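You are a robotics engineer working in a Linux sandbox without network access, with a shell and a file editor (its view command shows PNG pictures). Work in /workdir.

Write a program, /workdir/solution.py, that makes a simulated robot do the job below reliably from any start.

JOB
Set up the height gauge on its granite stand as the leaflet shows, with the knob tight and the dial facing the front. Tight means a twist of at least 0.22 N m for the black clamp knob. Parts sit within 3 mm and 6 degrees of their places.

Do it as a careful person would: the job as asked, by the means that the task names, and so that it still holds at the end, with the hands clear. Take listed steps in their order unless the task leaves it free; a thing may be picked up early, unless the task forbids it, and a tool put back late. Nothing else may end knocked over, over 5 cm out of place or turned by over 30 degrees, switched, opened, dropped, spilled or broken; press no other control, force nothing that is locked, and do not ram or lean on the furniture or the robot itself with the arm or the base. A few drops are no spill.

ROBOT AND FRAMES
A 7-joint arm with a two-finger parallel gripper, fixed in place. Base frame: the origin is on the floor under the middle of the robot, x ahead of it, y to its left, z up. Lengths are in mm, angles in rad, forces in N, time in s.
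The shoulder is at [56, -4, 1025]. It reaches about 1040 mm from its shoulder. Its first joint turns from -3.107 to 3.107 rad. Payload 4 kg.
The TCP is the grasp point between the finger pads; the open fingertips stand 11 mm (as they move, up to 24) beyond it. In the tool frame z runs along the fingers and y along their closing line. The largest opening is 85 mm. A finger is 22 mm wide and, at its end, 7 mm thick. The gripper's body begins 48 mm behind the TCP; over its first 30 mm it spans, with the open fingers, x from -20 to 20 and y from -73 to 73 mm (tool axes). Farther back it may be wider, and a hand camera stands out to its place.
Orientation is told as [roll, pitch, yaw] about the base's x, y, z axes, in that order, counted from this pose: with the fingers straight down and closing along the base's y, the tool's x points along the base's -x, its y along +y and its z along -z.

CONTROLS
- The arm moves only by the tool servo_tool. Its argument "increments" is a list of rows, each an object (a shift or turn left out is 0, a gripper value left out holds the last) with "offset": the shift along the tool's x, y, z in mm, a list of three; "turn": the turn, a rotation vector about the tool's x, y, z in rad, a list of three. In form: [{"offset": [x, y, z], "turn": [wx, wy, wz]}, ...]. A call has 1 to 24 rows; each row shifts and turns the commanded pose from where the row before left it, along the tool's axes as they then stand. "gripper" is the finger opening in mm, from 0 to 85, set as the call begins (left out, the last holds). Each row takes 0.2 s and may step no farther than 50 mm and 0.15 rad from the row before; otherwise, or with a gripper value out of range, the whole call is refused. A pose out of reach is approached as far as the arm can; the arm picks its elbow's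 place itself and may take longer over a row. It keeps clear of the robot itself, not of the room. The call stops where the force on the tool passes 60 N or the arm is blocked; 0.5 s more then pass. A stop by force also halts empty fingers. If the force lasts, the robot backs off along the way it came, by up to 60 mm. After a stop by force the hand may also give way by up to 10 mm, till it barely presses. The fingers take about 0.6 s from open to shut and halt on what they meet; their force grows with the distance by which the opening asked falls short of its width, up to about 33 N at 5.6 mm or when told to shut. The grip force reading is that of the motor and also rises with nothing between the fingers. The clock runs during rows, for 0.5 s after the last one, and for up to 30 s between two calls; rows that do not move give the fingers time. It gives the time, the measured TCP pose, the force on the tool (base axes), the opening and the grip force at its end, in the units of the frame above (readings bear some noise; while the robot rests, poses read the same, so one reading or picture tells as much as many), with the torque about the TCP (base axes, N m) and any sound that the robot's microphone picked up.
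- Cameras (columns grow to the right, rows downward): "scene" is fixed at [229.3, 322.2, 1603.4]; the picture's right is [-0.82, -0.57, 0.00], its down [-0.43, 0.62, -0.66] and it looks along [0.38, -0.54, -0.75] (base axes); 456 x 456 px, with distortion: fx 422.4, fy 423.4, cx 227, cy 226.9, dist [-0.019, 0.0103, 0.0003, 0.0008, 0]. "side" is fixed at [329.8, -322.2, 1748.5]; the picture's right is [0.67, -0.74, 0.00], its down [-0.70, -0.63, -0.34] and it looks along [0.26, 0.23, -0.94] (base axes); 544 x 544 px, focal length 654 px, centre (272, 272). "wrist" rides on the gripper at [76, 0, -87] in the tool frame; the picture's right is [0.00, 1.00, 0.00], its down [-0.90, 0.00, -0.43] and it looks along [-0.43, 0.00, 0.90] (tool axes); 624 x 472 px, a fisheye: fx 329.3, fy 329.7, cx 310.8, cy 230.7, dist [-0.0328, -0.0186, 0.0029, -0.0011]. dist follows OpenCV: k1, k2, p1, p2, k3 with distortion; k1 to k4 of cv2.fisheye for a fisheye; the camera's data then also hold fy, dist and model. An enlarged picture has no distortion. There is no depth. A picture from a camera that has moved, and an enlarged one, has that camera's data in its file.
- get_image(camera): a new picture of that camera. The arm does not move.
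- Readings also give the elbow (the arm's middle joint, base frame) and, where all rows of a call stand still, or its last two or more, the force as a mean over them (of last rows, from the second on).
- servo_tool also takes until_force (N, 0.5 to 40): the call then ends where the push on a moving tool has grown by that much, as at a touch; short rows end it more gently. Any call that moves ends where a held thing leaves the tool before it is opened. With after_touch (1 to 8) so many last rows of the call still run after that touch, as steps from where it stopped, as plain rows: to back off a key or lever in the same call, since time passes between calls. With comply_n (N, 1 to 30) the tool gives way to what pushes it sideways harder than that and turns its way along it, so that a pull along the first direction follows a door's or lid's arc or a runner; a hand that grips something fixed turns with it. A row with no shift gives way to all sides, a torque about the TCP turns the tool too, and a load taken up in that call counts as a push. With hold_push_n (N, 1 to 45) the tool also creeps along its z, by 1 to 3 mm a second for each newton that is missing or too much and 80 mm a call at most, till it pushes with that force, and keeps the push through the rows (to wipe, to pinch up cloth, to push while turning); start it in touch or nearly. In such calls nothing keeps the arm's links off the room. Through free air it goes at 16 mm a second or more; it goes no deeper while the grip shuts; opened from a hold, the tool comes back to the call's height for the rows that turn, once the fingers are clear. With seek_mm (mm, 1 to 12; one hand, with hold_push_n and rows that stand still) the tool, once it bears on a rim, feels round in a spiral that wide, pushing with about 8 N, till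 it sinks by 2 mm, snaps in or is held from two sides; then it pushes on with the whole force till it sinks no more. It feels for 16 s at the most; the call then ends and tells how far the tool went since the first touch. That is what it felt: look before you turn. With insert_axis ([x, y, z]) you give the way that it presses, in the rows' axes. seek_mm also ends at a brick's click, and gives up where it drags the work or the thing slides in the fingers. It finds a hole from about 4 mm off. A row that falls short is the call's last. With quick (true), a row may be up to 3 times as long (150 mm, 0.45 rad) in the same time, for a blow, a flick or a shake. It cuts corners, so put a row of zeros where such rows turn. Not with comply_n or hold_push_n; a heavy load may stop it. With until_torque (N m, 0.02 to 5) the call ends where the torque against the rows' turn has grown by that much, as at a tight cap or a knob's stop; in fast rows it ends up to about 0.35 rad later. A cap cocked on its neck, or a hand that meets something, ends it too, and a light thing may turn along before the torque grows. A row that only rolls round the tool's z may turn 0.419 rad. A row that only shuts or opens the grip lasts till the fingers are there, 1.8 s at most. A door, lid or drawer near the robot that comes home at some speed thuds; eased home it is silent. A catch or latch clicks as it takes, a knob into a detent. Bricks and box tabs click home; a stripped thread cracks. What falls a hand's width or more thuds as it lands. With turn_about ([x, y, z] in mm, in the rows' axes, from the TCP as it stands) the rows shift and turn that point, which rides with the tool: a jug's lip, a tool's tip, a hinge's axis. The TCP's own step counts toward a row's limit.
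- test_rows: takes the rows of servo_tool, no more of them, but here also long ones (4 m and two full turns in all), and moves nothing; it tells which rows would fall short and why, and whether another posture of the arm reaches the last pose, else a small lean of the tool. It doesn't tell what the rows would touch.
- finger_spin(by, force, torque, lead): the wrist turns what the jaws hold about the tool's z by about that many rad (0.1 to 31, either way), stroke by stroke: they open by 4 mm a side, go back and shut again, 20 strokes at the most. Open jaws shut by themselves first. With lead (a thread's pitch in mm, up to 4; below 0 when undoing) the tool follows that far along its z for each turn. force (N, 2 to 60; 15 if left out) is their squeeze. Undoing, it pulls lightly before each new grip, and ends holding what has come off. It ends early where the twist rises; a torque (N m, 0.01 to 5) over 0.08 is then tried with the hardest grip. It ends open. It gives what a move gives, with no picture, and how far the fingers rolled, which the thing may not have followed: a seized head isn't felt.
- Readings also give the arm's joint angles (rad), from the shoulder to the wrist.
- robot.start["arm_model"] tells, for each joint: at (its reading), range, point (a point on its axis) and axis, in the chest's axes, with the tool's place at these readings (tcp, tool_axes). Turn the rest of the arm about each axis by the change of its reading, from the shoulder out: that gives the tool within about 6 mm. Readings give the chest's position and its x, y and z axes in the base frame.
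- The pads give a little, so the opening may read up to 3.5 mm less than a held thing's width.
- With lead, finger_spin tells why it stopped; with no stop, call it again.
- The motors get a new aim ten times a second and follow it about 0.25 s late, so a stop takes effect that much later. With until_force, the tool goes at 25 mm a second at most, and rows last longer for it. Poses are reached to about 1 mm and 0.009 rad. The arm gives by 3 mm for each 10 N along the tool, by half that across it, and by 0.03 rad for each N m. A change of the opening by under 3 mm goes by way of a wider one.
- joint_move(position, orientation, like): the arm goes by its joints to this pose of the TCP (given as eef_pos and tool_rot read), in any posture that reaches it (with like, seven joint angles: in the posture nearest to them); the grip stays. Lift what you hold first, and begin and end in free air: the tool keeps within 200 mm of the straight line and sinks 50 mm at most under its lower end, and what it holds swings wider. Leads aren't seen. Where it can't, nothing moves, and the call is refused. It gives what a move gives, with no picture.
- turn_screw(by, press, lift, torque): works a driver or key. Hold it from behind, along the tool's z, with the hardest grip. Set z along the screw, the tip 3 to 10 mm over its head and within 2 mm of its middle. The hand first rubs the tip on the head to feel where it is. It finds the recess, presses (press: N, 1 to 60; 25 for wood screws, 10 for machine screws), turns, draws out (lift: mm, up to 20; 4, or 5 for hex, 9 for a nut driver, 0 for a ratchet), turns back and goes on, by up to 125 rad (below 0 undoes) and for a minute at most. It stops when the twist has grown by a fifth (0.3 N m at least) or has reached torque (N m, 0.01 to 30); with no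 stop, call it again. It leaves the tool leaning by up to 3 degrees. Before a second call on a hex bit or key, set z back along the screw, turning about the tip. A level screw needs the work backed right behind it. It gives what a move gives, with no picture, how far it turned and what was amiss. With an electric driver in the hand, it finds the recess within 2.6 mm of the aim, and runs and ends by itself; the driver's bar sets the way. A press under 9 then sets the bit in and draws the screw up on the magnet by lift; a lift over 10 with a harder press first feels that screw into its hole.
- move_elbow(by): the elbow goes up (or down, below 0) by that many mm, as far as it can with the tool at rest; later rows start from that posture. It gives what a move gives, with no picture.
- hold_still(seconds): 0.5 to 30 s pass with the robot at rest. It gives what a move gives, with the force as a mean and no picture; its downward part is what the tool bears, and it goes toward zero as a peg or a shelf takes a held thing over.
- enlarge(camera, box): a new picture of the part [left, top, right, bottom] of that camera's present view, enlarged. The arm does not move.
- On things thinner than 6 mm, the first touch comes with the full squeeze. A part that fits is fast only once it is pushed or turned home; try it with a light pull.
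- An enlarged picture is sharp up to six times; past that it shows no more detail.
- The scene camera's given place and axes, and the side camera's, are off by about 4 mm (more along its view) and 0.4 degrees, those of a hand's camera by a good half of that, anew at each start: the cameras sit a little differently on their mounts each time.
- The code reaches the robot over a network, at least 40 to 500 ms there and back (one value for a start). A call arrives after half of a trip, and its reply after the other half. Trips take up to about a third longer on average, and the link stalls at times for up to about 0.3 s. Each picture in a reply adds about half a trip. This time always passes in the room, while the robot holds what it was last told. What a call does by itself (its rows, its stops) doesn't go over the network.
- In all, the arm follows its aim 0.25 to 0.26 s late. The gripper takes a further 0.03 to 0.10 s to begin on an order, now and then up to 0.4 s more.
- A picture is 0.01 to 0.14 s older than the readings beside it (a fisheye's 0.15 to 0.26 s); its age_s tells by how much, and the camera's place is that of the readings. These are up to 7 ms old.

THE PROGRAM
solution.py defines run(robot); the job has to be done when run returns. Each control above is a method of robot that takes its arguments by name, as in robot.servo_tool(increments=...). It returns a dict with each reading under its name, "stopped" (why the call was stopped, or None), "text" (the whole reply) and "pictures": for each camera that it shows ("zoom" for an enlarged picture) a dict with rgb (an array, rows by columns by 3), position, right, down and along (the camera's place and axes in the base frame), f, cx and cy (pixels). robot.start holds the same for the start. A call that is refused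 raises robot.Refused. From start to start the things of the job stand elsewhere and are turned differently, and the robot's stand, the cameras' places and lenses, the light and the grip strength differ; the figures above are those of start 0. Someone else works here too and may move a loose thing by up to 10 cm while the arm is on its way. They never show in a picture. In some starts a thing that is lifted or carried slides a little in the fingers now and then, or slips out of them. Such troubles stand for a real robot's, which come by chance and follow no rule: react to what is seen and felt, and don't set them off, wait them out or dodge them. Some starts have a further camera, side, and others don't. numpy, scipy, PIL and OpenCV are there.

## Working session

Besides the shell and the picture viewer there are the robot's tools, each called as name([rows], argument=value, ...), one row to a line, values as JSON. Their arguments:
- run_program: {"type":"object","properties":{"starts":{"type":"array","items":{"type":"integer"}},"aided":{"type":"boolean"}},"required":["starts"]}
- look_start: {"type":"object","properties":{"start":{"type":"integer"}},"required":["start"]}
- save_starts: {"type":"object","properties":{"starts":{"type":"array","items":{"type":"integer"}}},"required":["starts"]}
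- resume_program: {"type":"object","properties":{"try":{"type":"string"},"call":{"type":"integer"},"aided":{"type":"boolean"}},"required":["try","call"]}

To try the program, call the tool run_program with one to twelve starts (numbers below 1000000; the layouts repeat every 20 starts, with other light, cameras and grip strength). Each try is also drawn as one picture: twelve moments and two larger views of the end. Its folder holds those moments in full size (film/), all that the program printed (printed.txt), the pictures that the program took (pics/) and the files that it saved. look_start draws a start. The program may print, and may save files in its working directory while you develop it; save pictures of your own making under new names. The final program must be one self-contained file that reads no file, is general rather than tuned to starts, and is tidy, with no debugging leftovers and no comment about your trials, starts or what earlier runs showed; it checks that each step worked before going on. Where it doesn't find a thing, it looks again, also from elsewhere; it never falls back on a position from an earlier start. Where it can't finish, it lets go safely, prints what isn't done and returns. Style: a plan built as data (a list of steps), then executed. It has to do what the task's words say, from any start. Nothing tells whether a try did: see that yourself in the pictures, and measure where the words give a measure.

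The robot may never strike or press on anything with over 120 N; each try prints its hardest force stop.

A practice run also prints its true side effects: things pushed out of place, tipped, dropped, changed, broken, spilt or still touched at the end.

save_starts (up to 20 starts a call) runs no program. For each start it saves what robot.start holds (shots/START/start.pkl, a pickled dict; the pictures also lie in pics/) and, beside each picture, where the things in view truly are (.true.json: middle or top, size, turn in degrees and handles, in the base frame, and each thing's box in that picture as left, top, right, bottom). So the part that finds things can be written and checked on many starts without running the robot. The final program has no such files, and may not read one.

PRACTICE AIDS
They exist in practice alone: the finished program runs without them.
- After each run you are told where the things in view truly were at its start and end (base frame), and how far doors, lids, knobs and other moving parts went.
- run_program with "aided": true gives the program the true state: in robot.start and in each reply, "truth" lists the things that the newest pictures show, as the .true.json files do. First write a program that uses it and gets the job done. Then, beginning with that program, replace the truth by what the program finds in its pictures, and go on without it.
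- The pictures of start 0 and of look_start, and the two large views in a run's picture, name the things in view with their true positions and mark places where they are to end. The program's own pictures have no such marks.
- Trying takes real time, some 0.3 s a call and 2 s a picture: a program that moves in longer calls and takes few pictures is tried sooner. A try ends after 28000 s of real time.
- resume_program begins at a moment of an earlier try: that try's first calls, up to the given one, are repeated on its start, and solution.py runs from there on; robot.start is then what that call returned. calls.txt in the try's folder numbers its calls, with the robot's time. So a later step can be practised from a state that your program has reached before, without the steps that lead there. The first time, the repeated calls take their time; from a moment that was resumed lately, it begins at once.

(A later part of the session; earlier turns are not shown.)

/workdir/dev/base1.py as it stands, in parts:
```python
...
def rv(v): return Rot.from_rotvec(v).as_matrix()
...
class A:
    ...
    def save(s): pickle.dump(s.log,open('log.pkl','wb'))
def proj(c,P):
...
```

View /workdir/pics/a.png

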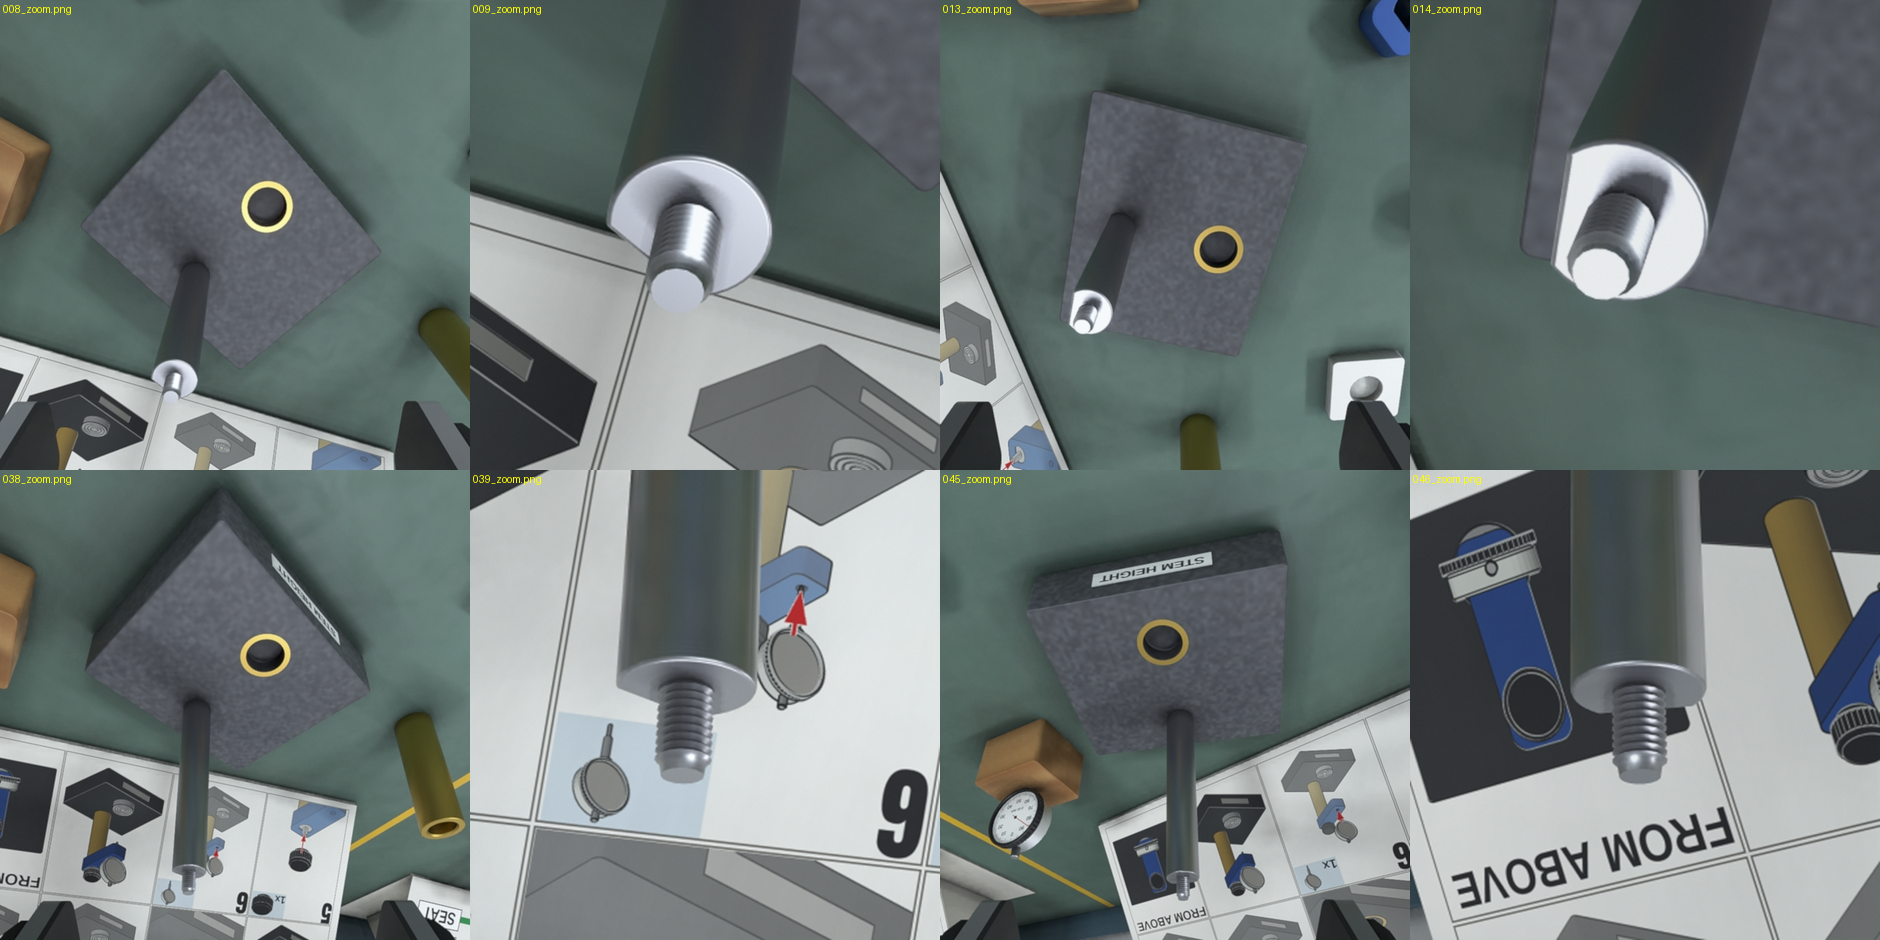

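View /workdir/pics/b.png

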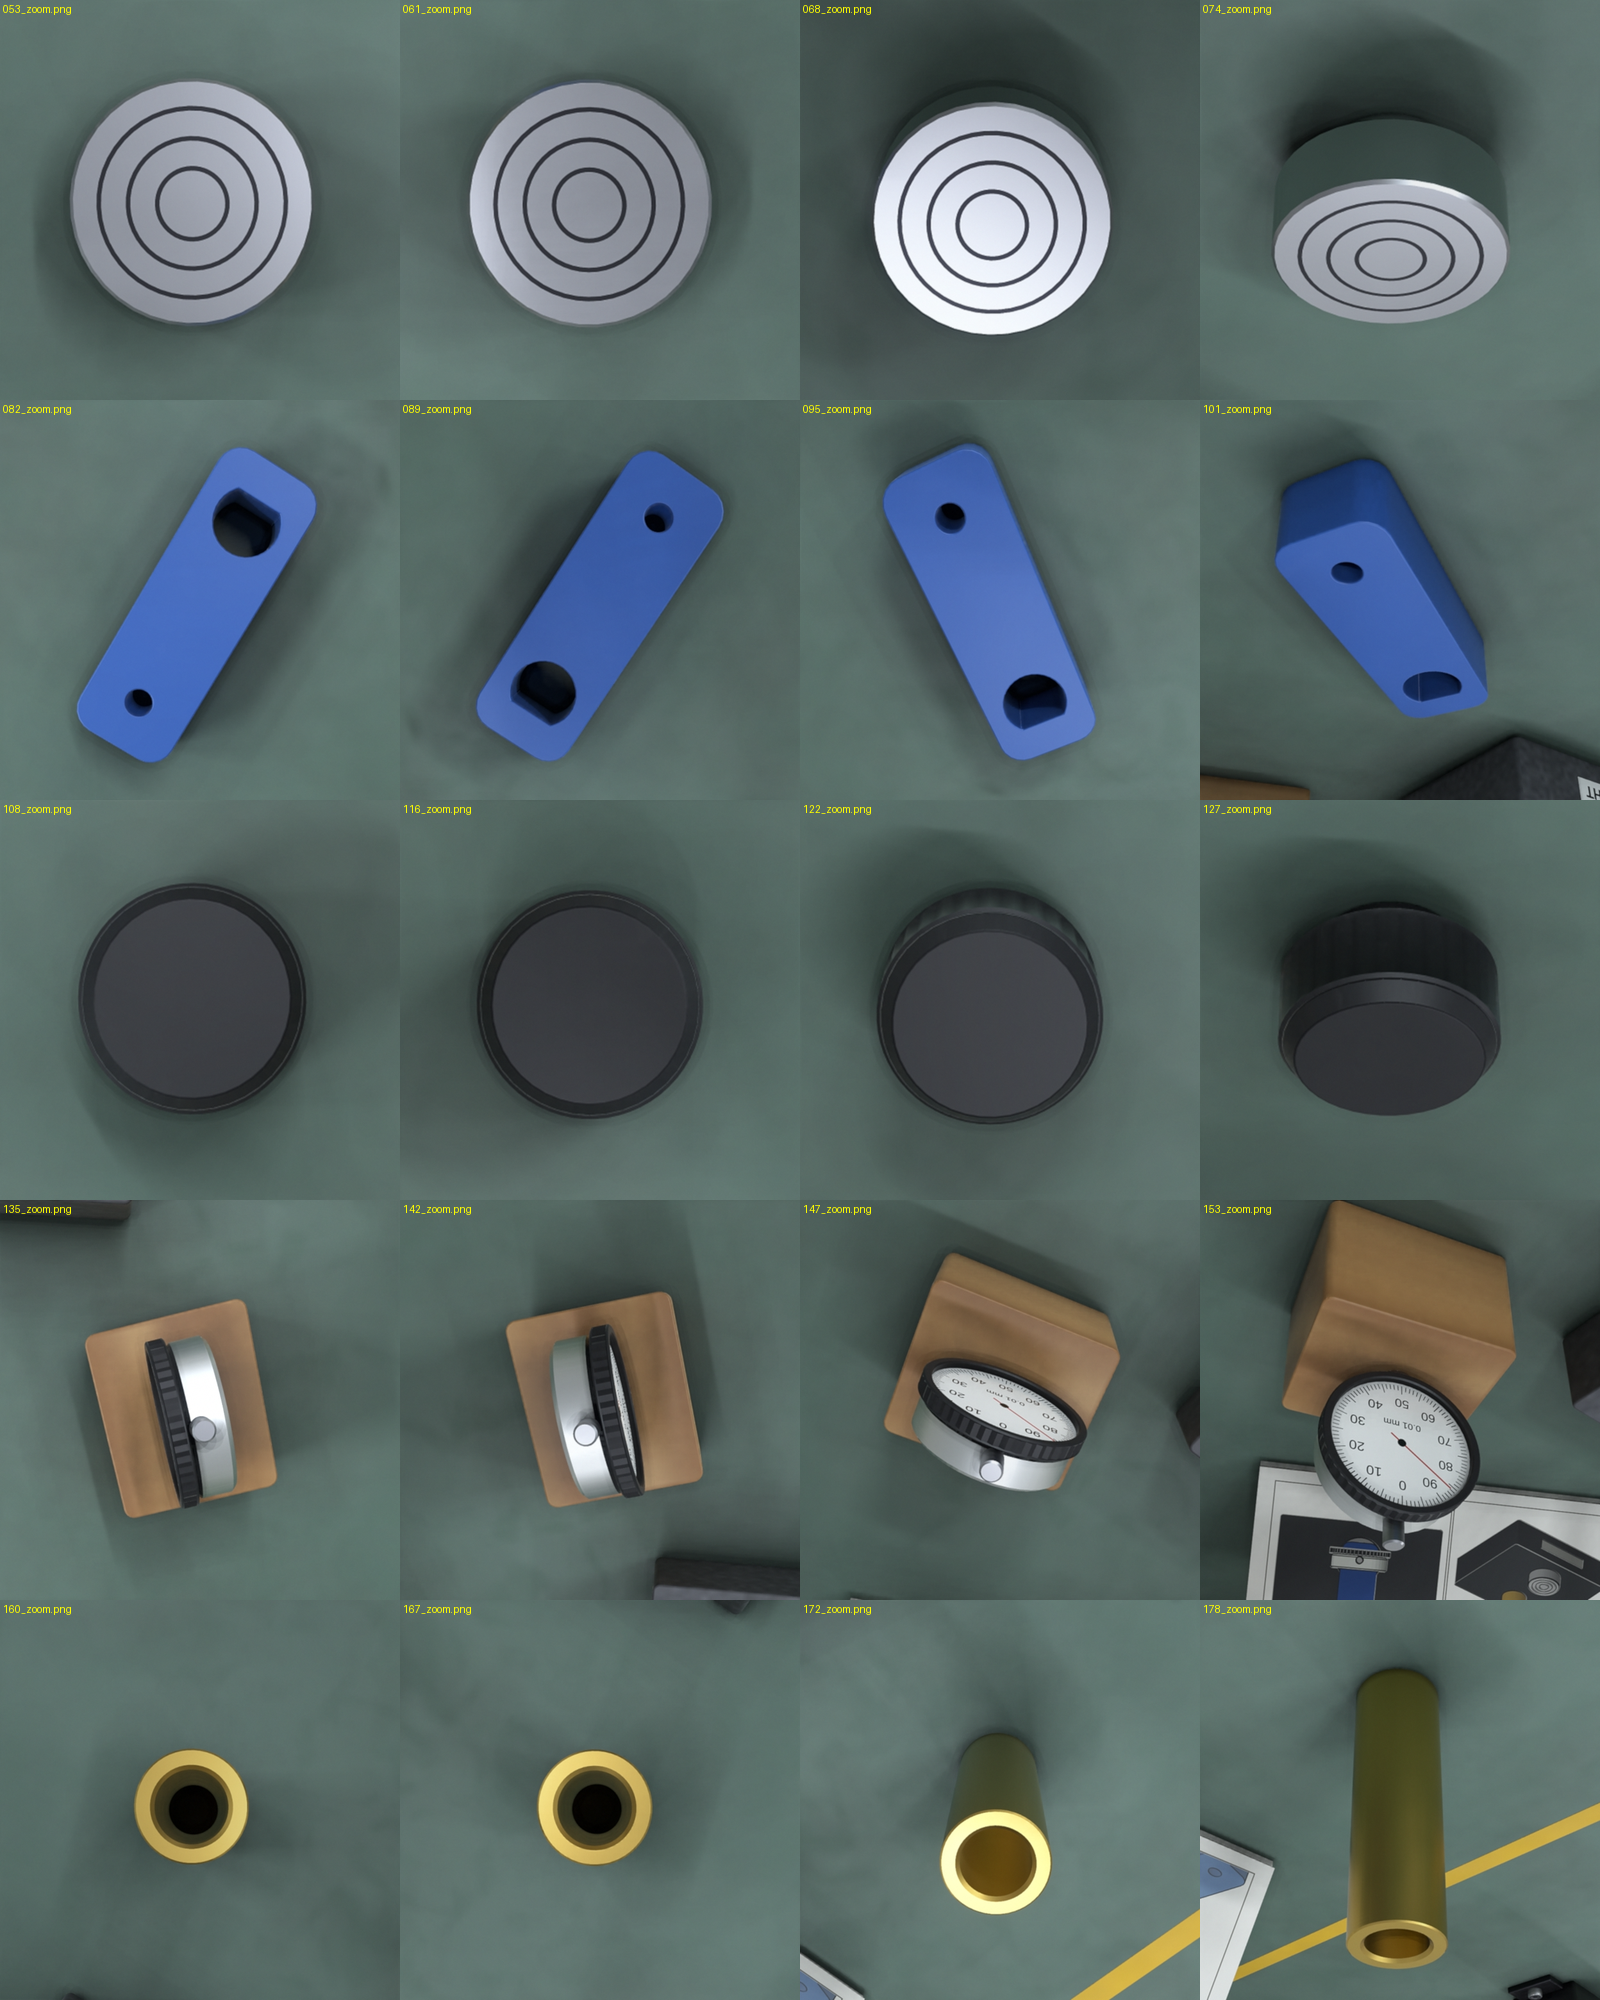

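```bash
cd /workdir; cat > dev/meas.py <<'EOF'
import sys; sys.path.insert(0,'/workdir/dev')
from base1 import *
from scipy.ndimage import map_coordinates
from scipy.optimize import least_squares
from PIL import Image
def corr(c,h):
    R=np.c_[c['right'],c['down'],c['along']]
    u,_,vt=np.linalg.svd(R); R=u@vt
    R2=R@rv(h[3:]*1e-3)
    return dict(c,position=c['position']+R@h[:3],right=R2[:,0],down=R2[:,1],along=R2[:,2])
def circ(c,r,n=48,ax=(0,1),a0=0,a1=2*np.pi):
    t=a0+(a1-a0)*(np.arange(n)+.5)/n; P=np.tile(np.array(c,float),(n,1)); T=np.zeros((n,3))
    P[:,ax[0]]+=r*np.cos(t); P[:,ax[1]]+=r*np.sin(t); T[:,ax[0]]=-np.sin(t); T[:,ax[1]]=np.cos(t); return P,T
def seg(a,b,n=20):
    a=np.array(a,float);b=np.array(b,float); t=(np.arange(n)+.5)/n
    return a+t[:,None]*(b-a),np.tile((b-a)/np.linalg.norm(b-a),(n,1))
def sil(c0,c1,r,eye,n=12):
    c0=np.array(c0,float);c1=np.array(c1,float); ax=(c1-c0)/np.linalg.norm(c1-c0)
    e=eye-c0; e-=ax*(e@ax); d=np.linalg.norm(e); e/=d; s=np.cross(ax,e); k=min(r/d,.99)
    o=[seg(c0+r*(k*e+g*np.sqrt(1-k*k)*s),c1+r*(k*e+g*np.sqrt(1-k*k)*s),n) for g in (1,-1)]
    return np.r_[o[0][0],o[1][0]],np.r_[o[0][1],o[1][1]]
def search(img,uv,nrm,w):
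    t=np.arange(-w-1,w+1.01,.5)
    X=uv[:,None,:]+nrm[:,None,:]*t[None,:,None]
    S=cv2.remap(img,X[...,0].astype('f4'),X[...,1].astype('f4'),cv2.INTER_CUBIC)
    G=np.linalg.norm(S[:,2:]-S[:,:-2],axis=2); t=t[1:-1]
    k=np.argmax((G*np.exp(-.5*(t/w)**2))[:,1:-1],1)+1; i=np.arange(len(k))
    a,b,c=G[i,k-1],G[i,k],G[i,k+1]; ok=(b>=a)&(b>=c)&(b>3)
    H,W=img.shape[:2]; ok&=(uv[:,0]>w)&(uv[:,0]<W-w)&(uv[:,1]>w)&(uv[:,1]<H-w)
    return t[k]+.25*(a-c)/np.minimum(a-2*b+c,-1e-6),ok
def fit(L,model,P0,free,ws=(14,8,5,3,2,2),hand=None,out=None,prior=None):
    """model(P,eye)->dict name->(pts,tan) in the object frame"""
    P=dict(P0); imgs=[cv2.GaussianBlur(l['z']['rgb'].astype('f4'),(0,0),1.) for l in L]
    for i in range(6): P.setdefault(f'h{i}',0. if hand is None else hand[i])
    def pts(P,l,li):
        c=corr(l['z'],np.array([P[f'h{i}'] for i in range(6)]))
        R=rv(np.array([P.get('rx',0),P.get('ry',0),0])*np.pi/180)@rv([0,0,np.radians(P['yaw'])]); o=np.array([P['x'],P['y'],P['z']])
        M=model(P,R.T@(c['position']-o))
        X=np.concatenate([v[0] for v in M.values()]); T=np.concatenate([v[1] for v in M.values()])
        nm=np.concatenate([[k]*len(v[0]) for k,v in M.items()]); vis=np.concatenate([v[2] if len(v)>2 else np.ones(len(v[0]),bool) for v in M.values()])
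        X=X@R.T+o; uv=proj(c,X); d=proj(c,X+T@R.T*.1)-uv; d/=np.linalg.norm(d,axis=1)[:,None]
        return uv,np.c_[d[:,1],-d[:,0]],np.linalg.norm(X-c['position'],axis=1)/c['f'],nm,vis
    for w in ws:
        C=[]
        for li,(l,im) in enumerate(zip(L,imgs)):
            uv,n,mm,nm,vis=pts(P,l,li); t,ok=search(im,uv,n,w*l.get('ws',1)); C.append((uv+n*t[:,None],n,ok&vis,mm,nm))
        def res(x):
            Q=dict(P,**dict(zip(free,x)))
            r=[(((pts(Q,l,li)[0]-c[0])*c[1]).sum(1)*c[3])[c[2]] for li,(l,c) in enumerate(zip(L,C))]
            return np.concatenate(r+[.01*(x-np.array([P0.get(k,0) for k in free]))])
        s=least_squares(res,np.array([P[k] for k in free],float),loss='cauchy',f_scale=.06*w+.05,max_nfev=12,diff_step=None)
        P.update(zip(free,s.x))
    print({k:round(float(P[k]),2) for k in free})
    ims=[]
    for li,(l,c) in enumerate(zip(L,C)):
        uv,n,mm,nm,vis=pts(P,l,li); r=((uv-c[0])*c[1]).sum(1)*mm
        print(li,' '.join(f'{k}:{np.median(np.abs(r[c[2]&(nm==k)])):.2f}' for k in dict.fromkeys(nm) if (c[2]&(nm==k)).any()))
        im=l['z']['rgb'].copy()
        for p in uv[vis]: cv2.circle(im,(int(p[0]*16),int(p[1]*16)),20,(255,0,0),-1,cv2.LINE_AA,4)
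        ims.append(im)
    if out:
        while len(ims)%min(len(ims),3): ims.append(ims[0]*0)
        k=min(len(ims),3)
        Image.fromarray(np.vstack([np.hstack(ims[i:i+k]) for i in range(0,len(ims),k)])).save(out)
    return P
EOF
cat > dev/m1.py <<'EOF'
from meas import *
log=pickle.load(open('/workdir/runs/005_start14/log.pkl','rb'))
L=[l for l in log if l['tag']=='stand']
def stand(P,eye):
    a,b,h=P['a'],P['b'],P['h']; M={}
    M['f']=seg([-a+6,-b,h],[a-6,-b,h]);M['k']=seg([-a+6,b,h],[a-6,b,h]);M['l']=seg([-a,-b+6,h],[-a,b-6,h]);M['r']=seg([a,-b+6,h],[a,b-6,h])
    M['ro']=circ([0,P['sy'],h+P['rh']],P['ro']);M['ri']=circ([0,P['sy'],h+P['rh']],P['ri'])
    M['col']=sil([0,P['cy'],h+20],[0,P['cy'],P['ct']-5],P['cr'],eye)
    M['top']=circ([0,P['cy'],P['ct']],P['tr'],24,a0=-np.pi-.6,a1=.6)
    M['stud']=circ([0,P['cy'],P['st']],P['sr'],16)
    return M
P0=dict(x=714,y=-4,z=740,yaw=-108,a=75,b=65,h=30,sy=-32,ro=15,ri=11,rh=0,cy=32,cr=10,ct=168,tr=9.5,st=182,sr=3)
P=fit(L,lambda P,e:{k:v for k,v in stand(P,e).items() if k in 'fklr'},P0,['x','y','yaw','h']+[f'h{i}' for i in range(6)],ws=(20,14,8,4))
P=fit(L,stand,P,['sy','ro','ri','cy'],ws=(14,8,4),out='/workdir/pics/a.png')
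EOF
cd dev; time python m1.py
```

```text
{'x': 713.17, 'y': -3.58, 'yaw': -107.59, 'h': 36.96, 'h0': 1.74, 'h1': 0.78, 'h2': -2.56, 'h3': -0.51, 'h4': 1.88, 'h5': -0.86}
0 f:0.06 k:0.17 l:0.45 r:0.22
1 f:0.25 k:0.14 l:0.26 r:0.33
2 f:0.28 k:0.07 l:0.20 r:0.13
3 f:0.45 k:0.11 l:0.18 r:0.11
4 f:0.04 k:0.14 l:0.08 r:0.27
5 f:0.81 k:0.16 l:0.12 r:0.10
6 f:0.09 k:0.23 l:0.21 r:0.17
7 f:0.14 k:0.09 l:0.18 r:0.17
{'sy': -29.8, 'ro': 12.42, 'ri': 12.42, 'cy': 35.51}
0 f:0.06 k:0.17 l:0.40 r:0.24 ro:0.11 ri:0.09 col:0.06 top:0.69 stud:0.42
1 f:0.29 k:0.15 l:0.15 r:0.33 ro:0.31 ri:0.31 col:0.17 top:0.32 stud:0.67
2 f:0.35 k:0.07 l:0.19 r:0.10 ro:0.28 ri:0.28 col:0.20 top:0.72 stud:0.24
3 f:0.44 k:0.10 l:0.20 r:0.12 ro:0.30 ri:0.31 col:0.87 top:0.44 stud:0.44
4 f:0.04 k:0.07 l:0.08 r:0.17 ro:0.10 ri:0.10 col:0.48 top:0.34 stud:0.46
5 f:0.78 k:0.18 l:0.11 r:0.12 ro:0.13 ri:0.13 col:0.27 top:0.66 stud:0.70
6 f:0.09 k:0.23 l:0.18 r:0.16 ro:0.19 ri:0.19 col:0.13 top:0.62 stud:0.45
7 f:0.14 k:0.11 l:0.26 r:0.19 ro:0.16 ri:0.17 col:0.34 top:0.51 stud:0.46
real	0m3.017s
user	0m2.882s
sys	0m0.231s
```

View /workdir/pics/a.png

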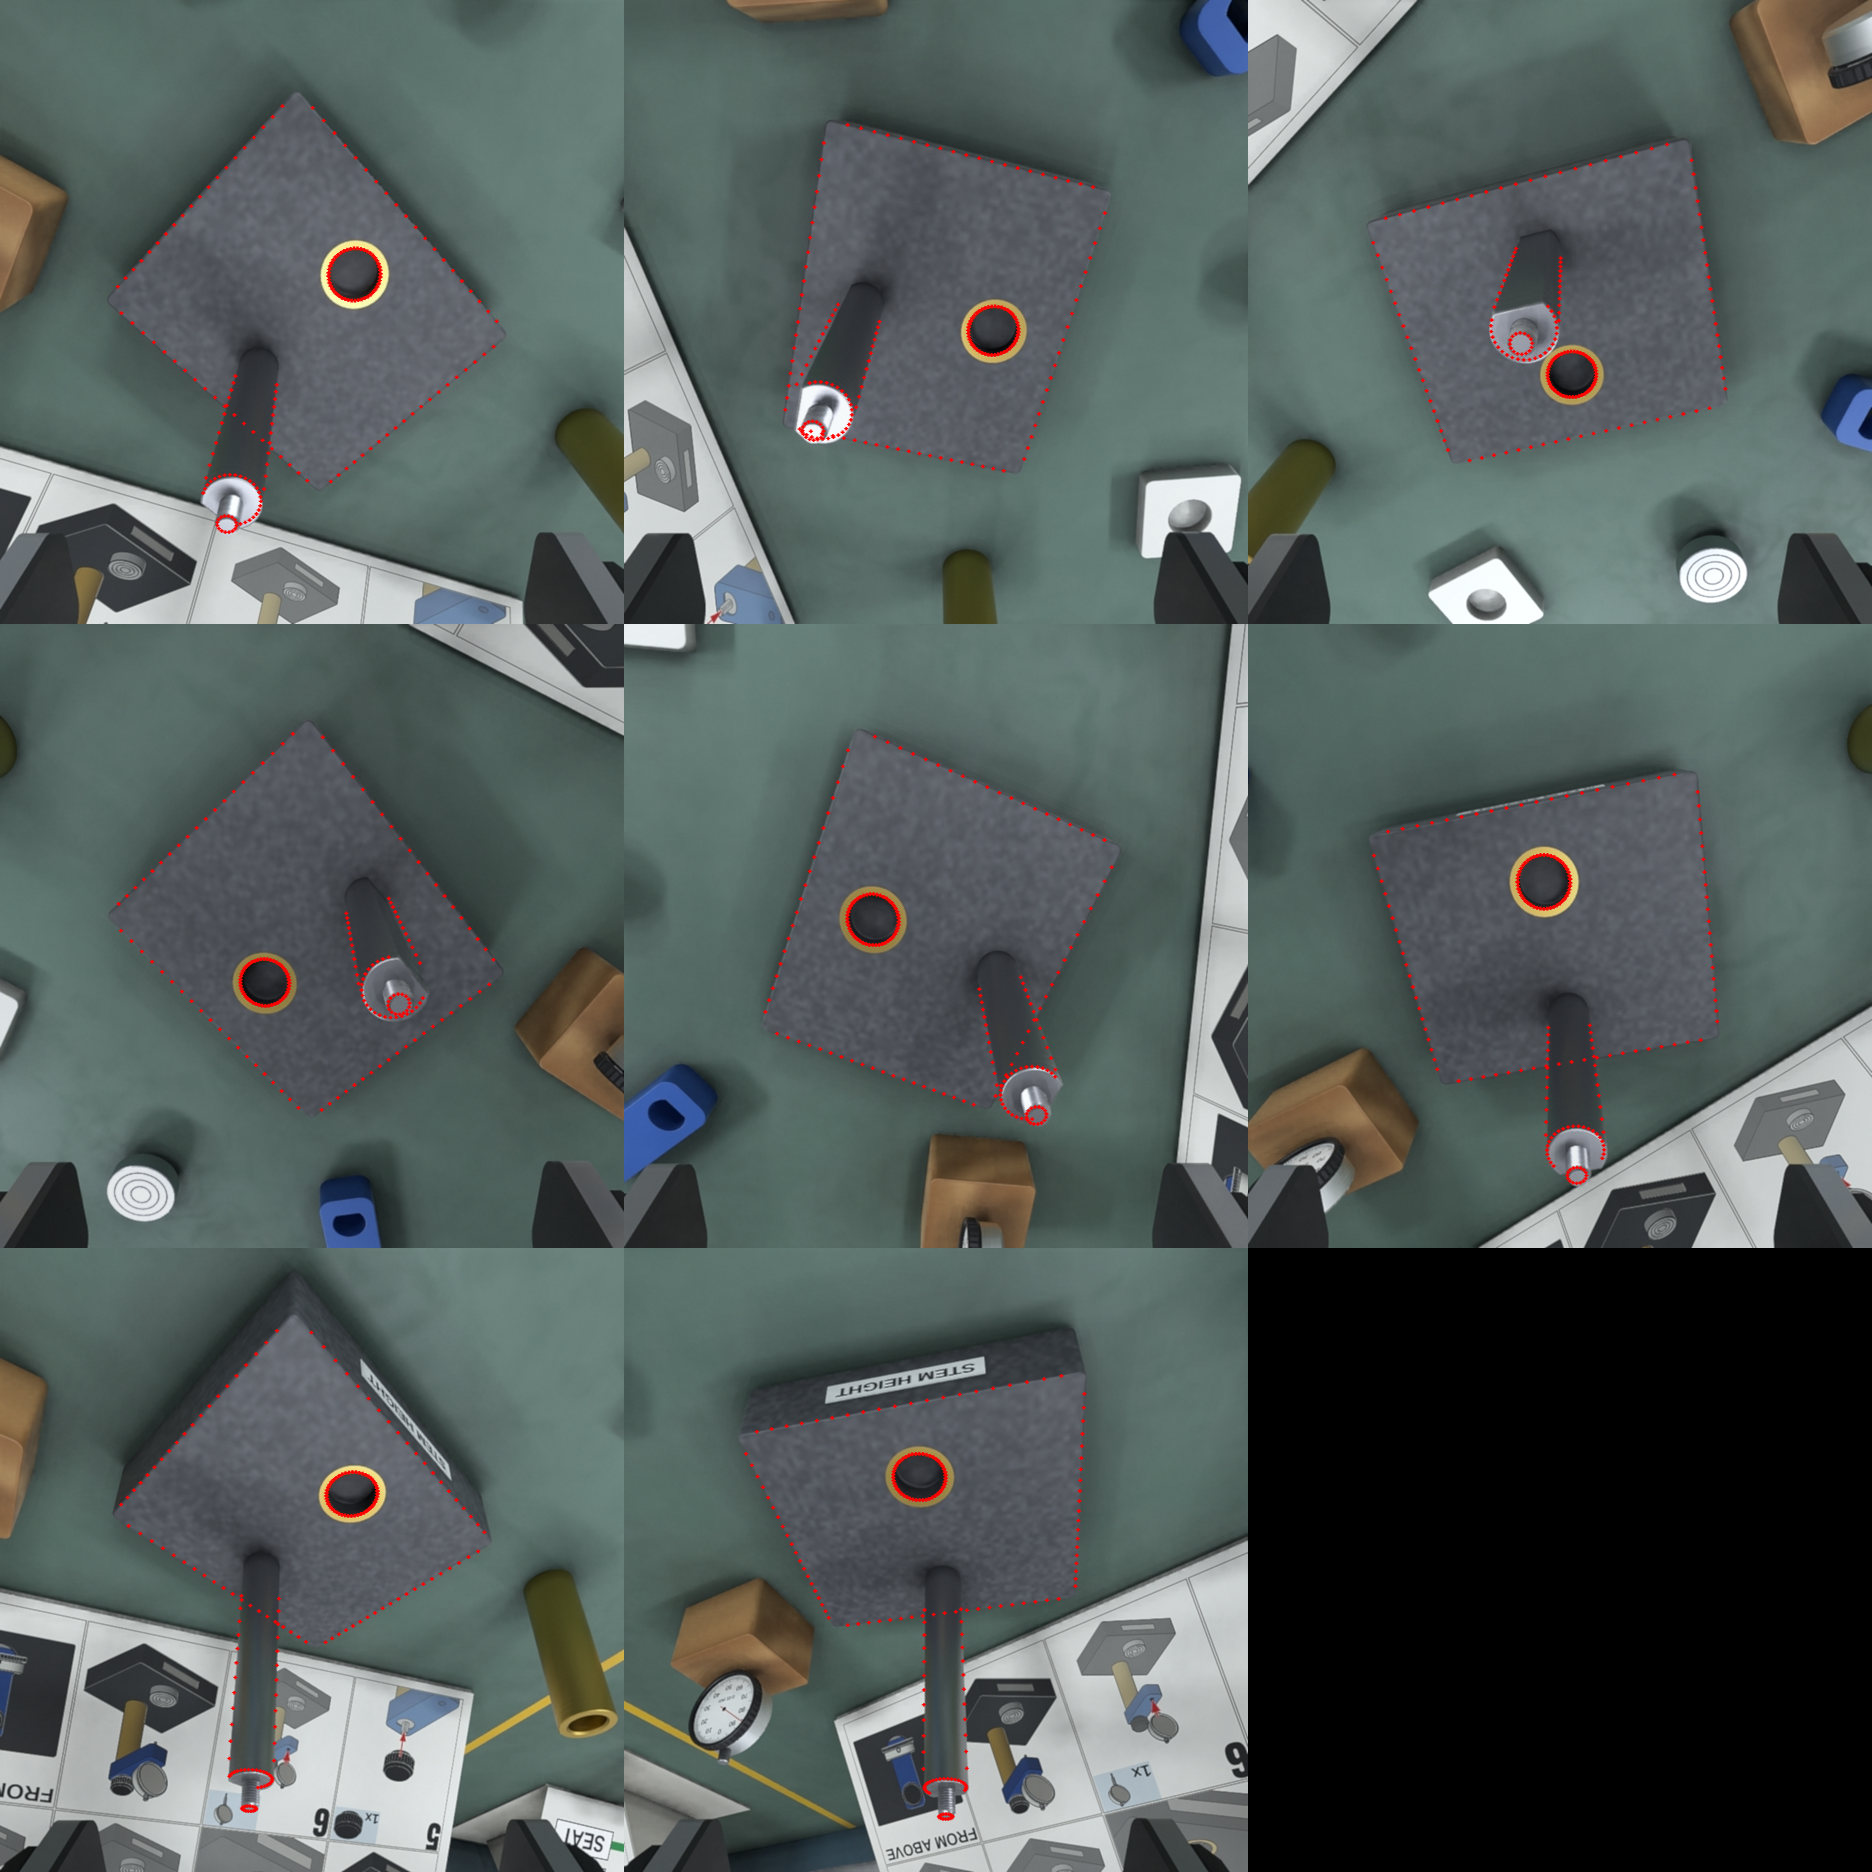

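```bash
cd /workdir; cat > dev/m1.py <<'EOF'
from meas import *
log=pickle.load(open('/workdir/runs/005_start14/log.pkl','rb'))
L=[l for l in log if l['tag'] in('stand','top')]
for l in L: l['ws']=2 if l['tag']=='top' else 1
def stand(P,eye):
    a,b,h=P['a'],P['b'],P['h']; M={}
    M['f']=seg([-a+6,-b,h],[a-6,-b,h]);M['k']=seg([-a+6,b,h],[a-6,b,h]);M['l']=seg([-a,-b+6,h],[-a,b-6,h]);M['r']=seg([a,-b+6,h],[a,b-6,h])
    M['ro']=circ([0,P['sy'],h+P['rh']],P['ro']);M['ri']=circ([0,P['sy'],h+P['rh']],P['ri'])
    p,t=sil([0,P['cy'],h+20],[0,P['cy'],P['ct']-5],P['cr'],eye); M['col']=(p,t,p[:,1]<P['cy']+P['fl']-1)
    M['top']=circ([0,P['cy'],P['ct']],P['tr'],24,a0=-np.pi-.6,a1=.6)
    M['flat']=seg([-6,P['cy']+P['fl'],P['ct']],[6,P['cy']+P['fl'],P['ct']],8)
    M['stud']=circ([0,P['cy'],P['st']],P['sr'],16)
    return M
P0=dict(x=713.2,y=-3.6,z=740,yaw=-107.6,a=75,b=65,h=37,sy=-30,ro=16,ri=12.4,rh=0,cy=35.3,cr=10,ct=168,tr=9.7,st=182,sr=3,fl=7,h0=1.74,h1=.78,h2=-2.56,h3=-.5,h4=1.9,h5=-.9)
H=[f'h{i}' for i in range(6)]
P=fit(L,stand,P0,['x','y','yaw','h','sy','ro','ri','rh','cy','ct','st','sr','tr','fl','cr','a','b']+H,ws=(4,4,3,2,2,2))
hand=[P[k] for k in H]
L=[l for l in log if l['tag'] in('top',)][:6]
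fit(L,stand,P,['x'],ws=(2,),out='/workdir/pics/a.png')
pickle.dump(hand,open('hand14.pkl','wb'))
EOF
cd dev; time python m1.py
```

```text
{'x': 713.19, 'y': -3.53, 'yaw': -107.64, 'h': 36.33, 'sy': -29.97, 'ro': 16.21, 'ri': 12.44, 'rh': 0.49, 'cy': 35.99, 'ct': 168.36, 'st': 181.86, 'sr': 2.97, 'tr': 9.98, 'fl': 6.5, 'cr': 10.05, 'a': 75.16, 'b': 65.23, 'h0': 1.08, 'h1': -0.82, 'h2': -2.82, 'h3': -4.41, 'h4': 3.32, 'h5': 1.12}
0 f:0.06 k:0.21 l:0.48 r:0.27 ro:0.09 ri:0.11 col:0.09 top:0.16 flat:0.14 stud:0.06
1 k:0.05 col:0.04 top:0.08 flat:0.12 stud:0.03
2 f:0.19 k:0.18 l:0.34 r:0.09 ro:0.04 ri:0.03 col:0.13 top:0.06 flat:0.04 stud:0.05
3 k:0.17 l:0.07 col:0.23 top:0.03 flat:0.11 stud:0.08
4 f:0.28 k:0.10 l:0.17 r:0.10 ro:0.06 ri:0.05 col:0.07 top:0.05 flat:0.25 stud:0.07
5 f:0.16 ro:0.06 ri:0.09 col:0.05 top:0.06 flat:0.03 stud:0.02
6 f:0.34 k:0.09 l:0.11 r:0.08 ro:0.09 ri:0.08 col:0.04 top:0.09 flat:0.22 stud:0.04
7 k:0.14 r:0.24 col:0.03 top:0.18 flat:0.16 stud:0.14
8 f:0.02 k:0.12 l:0.08 r:0.27 ro:0.06 ri:0.07 col:0.07 top:0.18 flat:0.07 stud:0.10
9 k:0.17 r:0.07 col:0.02 top:0.04 flat:0.04 stud:0.04
10 f:0.26 k:0.04 l:0.21 r:0.10 ro:0.03 ri:0.04 col:0.04 top:0.11 flat:0.15 stud:0.03
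11 k:0.17 col:0.08 top:0.07 flat:0.13 stud:0.04
12 f:0.29 k:0.09 l:0.26 r:0.07 ro:0.04 ri:0.06 col:0.02 top:0.14 flat:0.21 stud:0.06
13 col:0.20 top:0.16 flat:0.16 stud:0.09
14 f:0.06 k:0.26 l:0.28 r:0.20 ro:0.03 ri:0.07 col:0.13 top:0.19 flat:0.31 stud:0.20
15 col:0.07 top:0.10 flat:0.32 stud:0.05
{'x': 713.19}
0 k:0.07 col:0.05 top:0.04 flat:0.14 stud:0.03
1 k:0.16 l:0.08 col:0.29 top:0.06 flat:0.09 stud:0.08
2 f:0.16 ro:0.05 ri:0.10 col:0.05 top:0.05 flat:0.04 stud:0.02
3 k:0.15 r:0.24 col:0.02 top:0.18 flat:0.15 stud:0.13
4 k:0.16 r:0.09 col:0.03 top:0.04 flat:0.05 stud:0.04
5 k:0.16 col:0.06 top:0.06 flat:0.06 stud:0.03
real	0m7.752s
user	0m10.864s
sys	0m0.157s
```

```bash
cd /workdir; cat > dev/m2.py <<'EOF'
from meas import *
log=pickle.load(open('/workdir/runs/005_start14/log.pkl','rb'))
hand=pickle.load(open('hand14.pkl','rb'))
def sel(t): return [l for l in log if l['tag']==t]
def near(pt,eye,c): 
    p,t=pt; n=p-np.array(c); n[:,2]=0
    return p,t,((eye-p)*n).sum(1)>0
def anvil(P,e):
    return dict(top=circ([0,0,P['h']],P['r0']),s=sil([0,0,12],[0,0,22],P['r'],e),b=near(circ([0,0,P['hb']],P['r']),e,[0,0,0]))
print('anvil');P=fit(sel('round anvil'),anvil,dict(x=522,y=2,z=740,yaw=0,h=24,r0=20.4,r=21,hb=9),['x','y','h','r0','hb'],hand=hand,ws=(20,10,5,3),out='/workdir/pics/m_anvil.png')
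l=sel('round anvil')[0]; c=corr(l['z'],np.array(hand)); rr=np.arange(3,23,.1)
pr=[np.mean([map_coordinates(l['z']['rgb'][...,1].astype(float),proj(c,circ([P['x'],P['y'],740+P['h']],r)[0])[:,::-1].T,order=1)]) for r in rr]
print('rings',[round(rr[i],1) for i in range(1,len(rr)-1) if pr[i]<pr[i-1] and pr[i]<pr[i+1] and pr[i]<100], np.round(pr[20:40]))
def arm(P,e):
    a,b,h=P['a'],P['b'],P['h']
    return dict(f=seg([-a+8,-b,h],[a-8,-b,h],8),k=seg([-a+8,b,h],[a-8,b,h],8),l=seg([-a,-b+8,h],[-a,b-8,h]),r=seg([a,-b+8,h],[a,b-8,h]),
      s=circ([0,P['sy'],h],P['sr'],24),d=circ([0,P['dy'],h],P['dr'],32,a0=-np.pi-.6,a1=.6),fl=seg([-6,P['dy']+P['fl'],h],[6,P['dy']+P['fl'],h],8),
      c=tuple(np.concatenate(x) for x in zip(*[circ([sx*(a-P['cr']),sy*(b-P['cr']),h],P['cr'],5,a0=t,a1=t+np.pi/2) for sx,sy,t in ((1,1,0),(-1,1,np.pi/2),(-1,-1,np.pi),(1,-1,1.5*np.pi))])))
print('arm');P=fit(sel('blue gauge arm'),arm,dict(x=547,y=-140,z=740,yaw=-49,h=24,a=17,b=50,sy=-33,sr=4.5,dy=33,dr=10.5,fl=7,cr=8),['x','y','yaw','h','a','b','sy','sr','dy','dr','fl','cr'],hand=hand,ws=(14,10,5,3,2),out='/workdir/pics/m_arm.png')
def knob(P,e):
    return dict(top=circ([0,0,P['h']],P['r0']),m=circ([0,0,P['hm']],P['r']),s=sil([0,0,7],[0,0,17],P['rs'],e),b=near(circ([0,0,P['hb']],P['rs']),e,[0,0,0]))
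print('knob');P=fit(sel('black clamp knob'),knob,dict(x=571,y=-277,z=740,yaw=0,h=22,r0=14.5,r=17,hm=19,rs=17,hb=5),['x','y','h','r0','r','hm','hb','rs'],hand=hand,ws=(14,10,5,3),out='/workdir/pics/m_knob.png')
def sleeve(P,e):
    return dict(top=circ([0,0,P['h']],P['r0']),i=circ([0,0,P['h']],P['ri']),s=sil([0,0,7],[0,0,100],P['r'],e),b=near(circ([0,0,0.5],P['r']),e,[0,0,0]),bore=circ([0,0,P['hc']],P['rb']))
print('sleeve');P=fit(sel('brass height sleeve'),sleeve,dict(x=708,y=177,z=740,yaw=0,h=108,r0=15.5,r=16,ri=11.7,rb=10.5,hc=106.8),['x','y','h','r0','r','ri','rb','hc'],hand=hand,ws=(6,4,3,2,2),out='/workdir/pics/m_sleeve.png')
def dial(P,e):
    zc=P['zc']; M={}
    p,t=circ([0,P['yf'],zc],P['rf'],48,ax=(0,2)); M['face']=(p,t,np.full(48,e[1]<P['yf']-25))
    p,t=circ([0,P['yb0'],zc],P['rb'],48,ax=(0,2)); n=p-[0,P['yb0'],zc]; M['bz0']=(p,t,(e[1]<P['yb0'])|(((e-p)*n).sum(1)>0))
    p,t=circ([0,P['yb1'],zc],P['rb'],48,ax=(0,2)); n=p-[0,P['yb1'],zc]; M['bz1']=(p,t,(((e-p)*n).sum(1)>0))
    p,t=circ([0,P['yk'],zc],P['rk'],48,ax=(0,2)); n=p-[0,P['yk'],zc]; M['back']=(p,t,(((e-p)*n).sum(1)>0))
    M['cap']=circ([0,P['yc'],P['zt']],P['rc'],16)
    a,b,h=35,30,48
    M['hold']=tuple(np.concatenate(x) for x in zip(seg([-a+6,-b,h],[a-6,-b,h]),seg([-a+6,b,h],[a-6,b,h]),seg([-a,-b+6,h],[-a,b-6,h]),seg([a,-b+6,h],[a,b-6,h])))
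    return M
P0=dict(x=752,y=-170,z=740,yaw=-92,zc=79,yf=-10,rf=24.5,yb0=-10.5,yb1=-5,rb=28,yk=8,rk=26,yc=0,zt=115,rc=3.2)
print('dial');P=fit(sel('dial gauge'),dial,P0,['x','y','yaw','zc','yf','rf','yb0','yb1','rb','yk','rk','yc','zt','rc'],hand=hand,ws=(10,8,6,4,3,2,2),out='/workdir/pics/m_dial.png')
ims=[np.array(Image.open(f'/workdir/pics/m_{n}.png')) for n in ('anvil','knob','sleeve','dial','arm')]
Image.fromarray(np.vstack([np.hstack([ims[0][624:,:624],ims[1][624:,:624],ims[2][:624,1248:]]),np.hstack([ims[3][:624,624:],ims[3][624:,:624]])])).save('/workdir/pics/a.png')
EOF
cd dev; time python m2.py
```

```text
anvil
{'x': 522.19, 'y': 1.99, 'h': 23.6, 'r0': 20.68, 'hb': 9.82}
0 top:0.13 s:0.03
1 top:0.13 s:0.09
2 top:0.15 s:0.26 b:0.29
3 top:0.05 s:0.12 b:0.03
rings [np.float64(6.1), np.float64(11.1), np.float64(16.2), np.float64(21.5)] [161. 162. 162. 158. 147. 132. 118. 107.  95.  80.  66.  63.  73.  88. 102. 113. 125. 141. 155. 161.]
arm
{'x': 546.32, 'y': -140.08, 'yaw': -48.64, 'h': 23.47, 'a': 17.07, 'b': 50.52, 'sy': -34.4, 'sr': 4.41, 'dy': 31.51, 'dr': 10.55, 'fl': 7.58, 'cr': 8.27}
0 f:0.04 k:0.14 l:0.20 r:0.06 s:0.04 d:0.10 fl:0.14 c:0.09
1 f:0.27 l:0.25 r:0.21 s:0.18 d:0.17 fl:0.35 c:0.15
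2 f:0.06 k:0.04 l:0.04 r:0.06 s:0.09 d:0.05 fl:0.02 c:0.06
3 f:0.03 k:0.05 l:0.01 r:0.01 s:0.04 d:0.04 fl:0.10 c:0.04
knob
{'x': 571.47, 'y': -277.09, 'h': 21.5, 'r0': 14.55, 'r': 16.88, 'hm': 18.76, 'hb': 5.63, 'rs': 17.06}
0 top:0.07 m:0.07 s:0.06
1 top:0.12 m:0.06 s:0.19
2 top:0.10 m:0.11 s:0.06 b:0.17
3 top:0.04 m:0.09 s:0.03 b:0.02
sleeve
{'x': 707.72, 'y': 176.64, 'h': 107.92, 'r0': 15.69, 'r': 16.15, 'ri': 11.69, 'rb': 10.47, 'hc': 106.66}
0 top:0.12 i:0.20 s:0.10 bore:0.17
1 top:0.06 i:0.07 s:0.18 bore:0.06
2 top:0.11 i:0.10 s:0.02 b:0.16 bore:0.15
3 top:0.04 i:0.04 s:0.14 b:0.16 bore:0.09
dial
{'x': 752.08, 'y': -170.46, 'yaw': -91.46, 'zc': 79.14, 'yf': -7.59, 'rf': 24.6, 'yb0': -9.52, 'yb1': -3.44, 'rb': 27.84, 'yk': 8.22, 'rk': 26.14, 'yc': 0.28, 'zt': 114.2, 'rc': 3.4}
0 bz0:0.11 bz1:0.06 back:0.04 cap:0.16 hold:0.19
1 face:0.22 bz0:0.08 bz1:0.11 back:0.02 cap:0.13 hold:0.13
2 face:0.07 bz0:0.06 bz1:0.09 back:0.08 cap:0.19 hold:0.08
3 face:0.05 bz0:0.09 bz1:0.05 back:0.07 cap:0.05 hold:0.11
real	0m9.609s
user	0m10.263s
sys	0m0.214s
```

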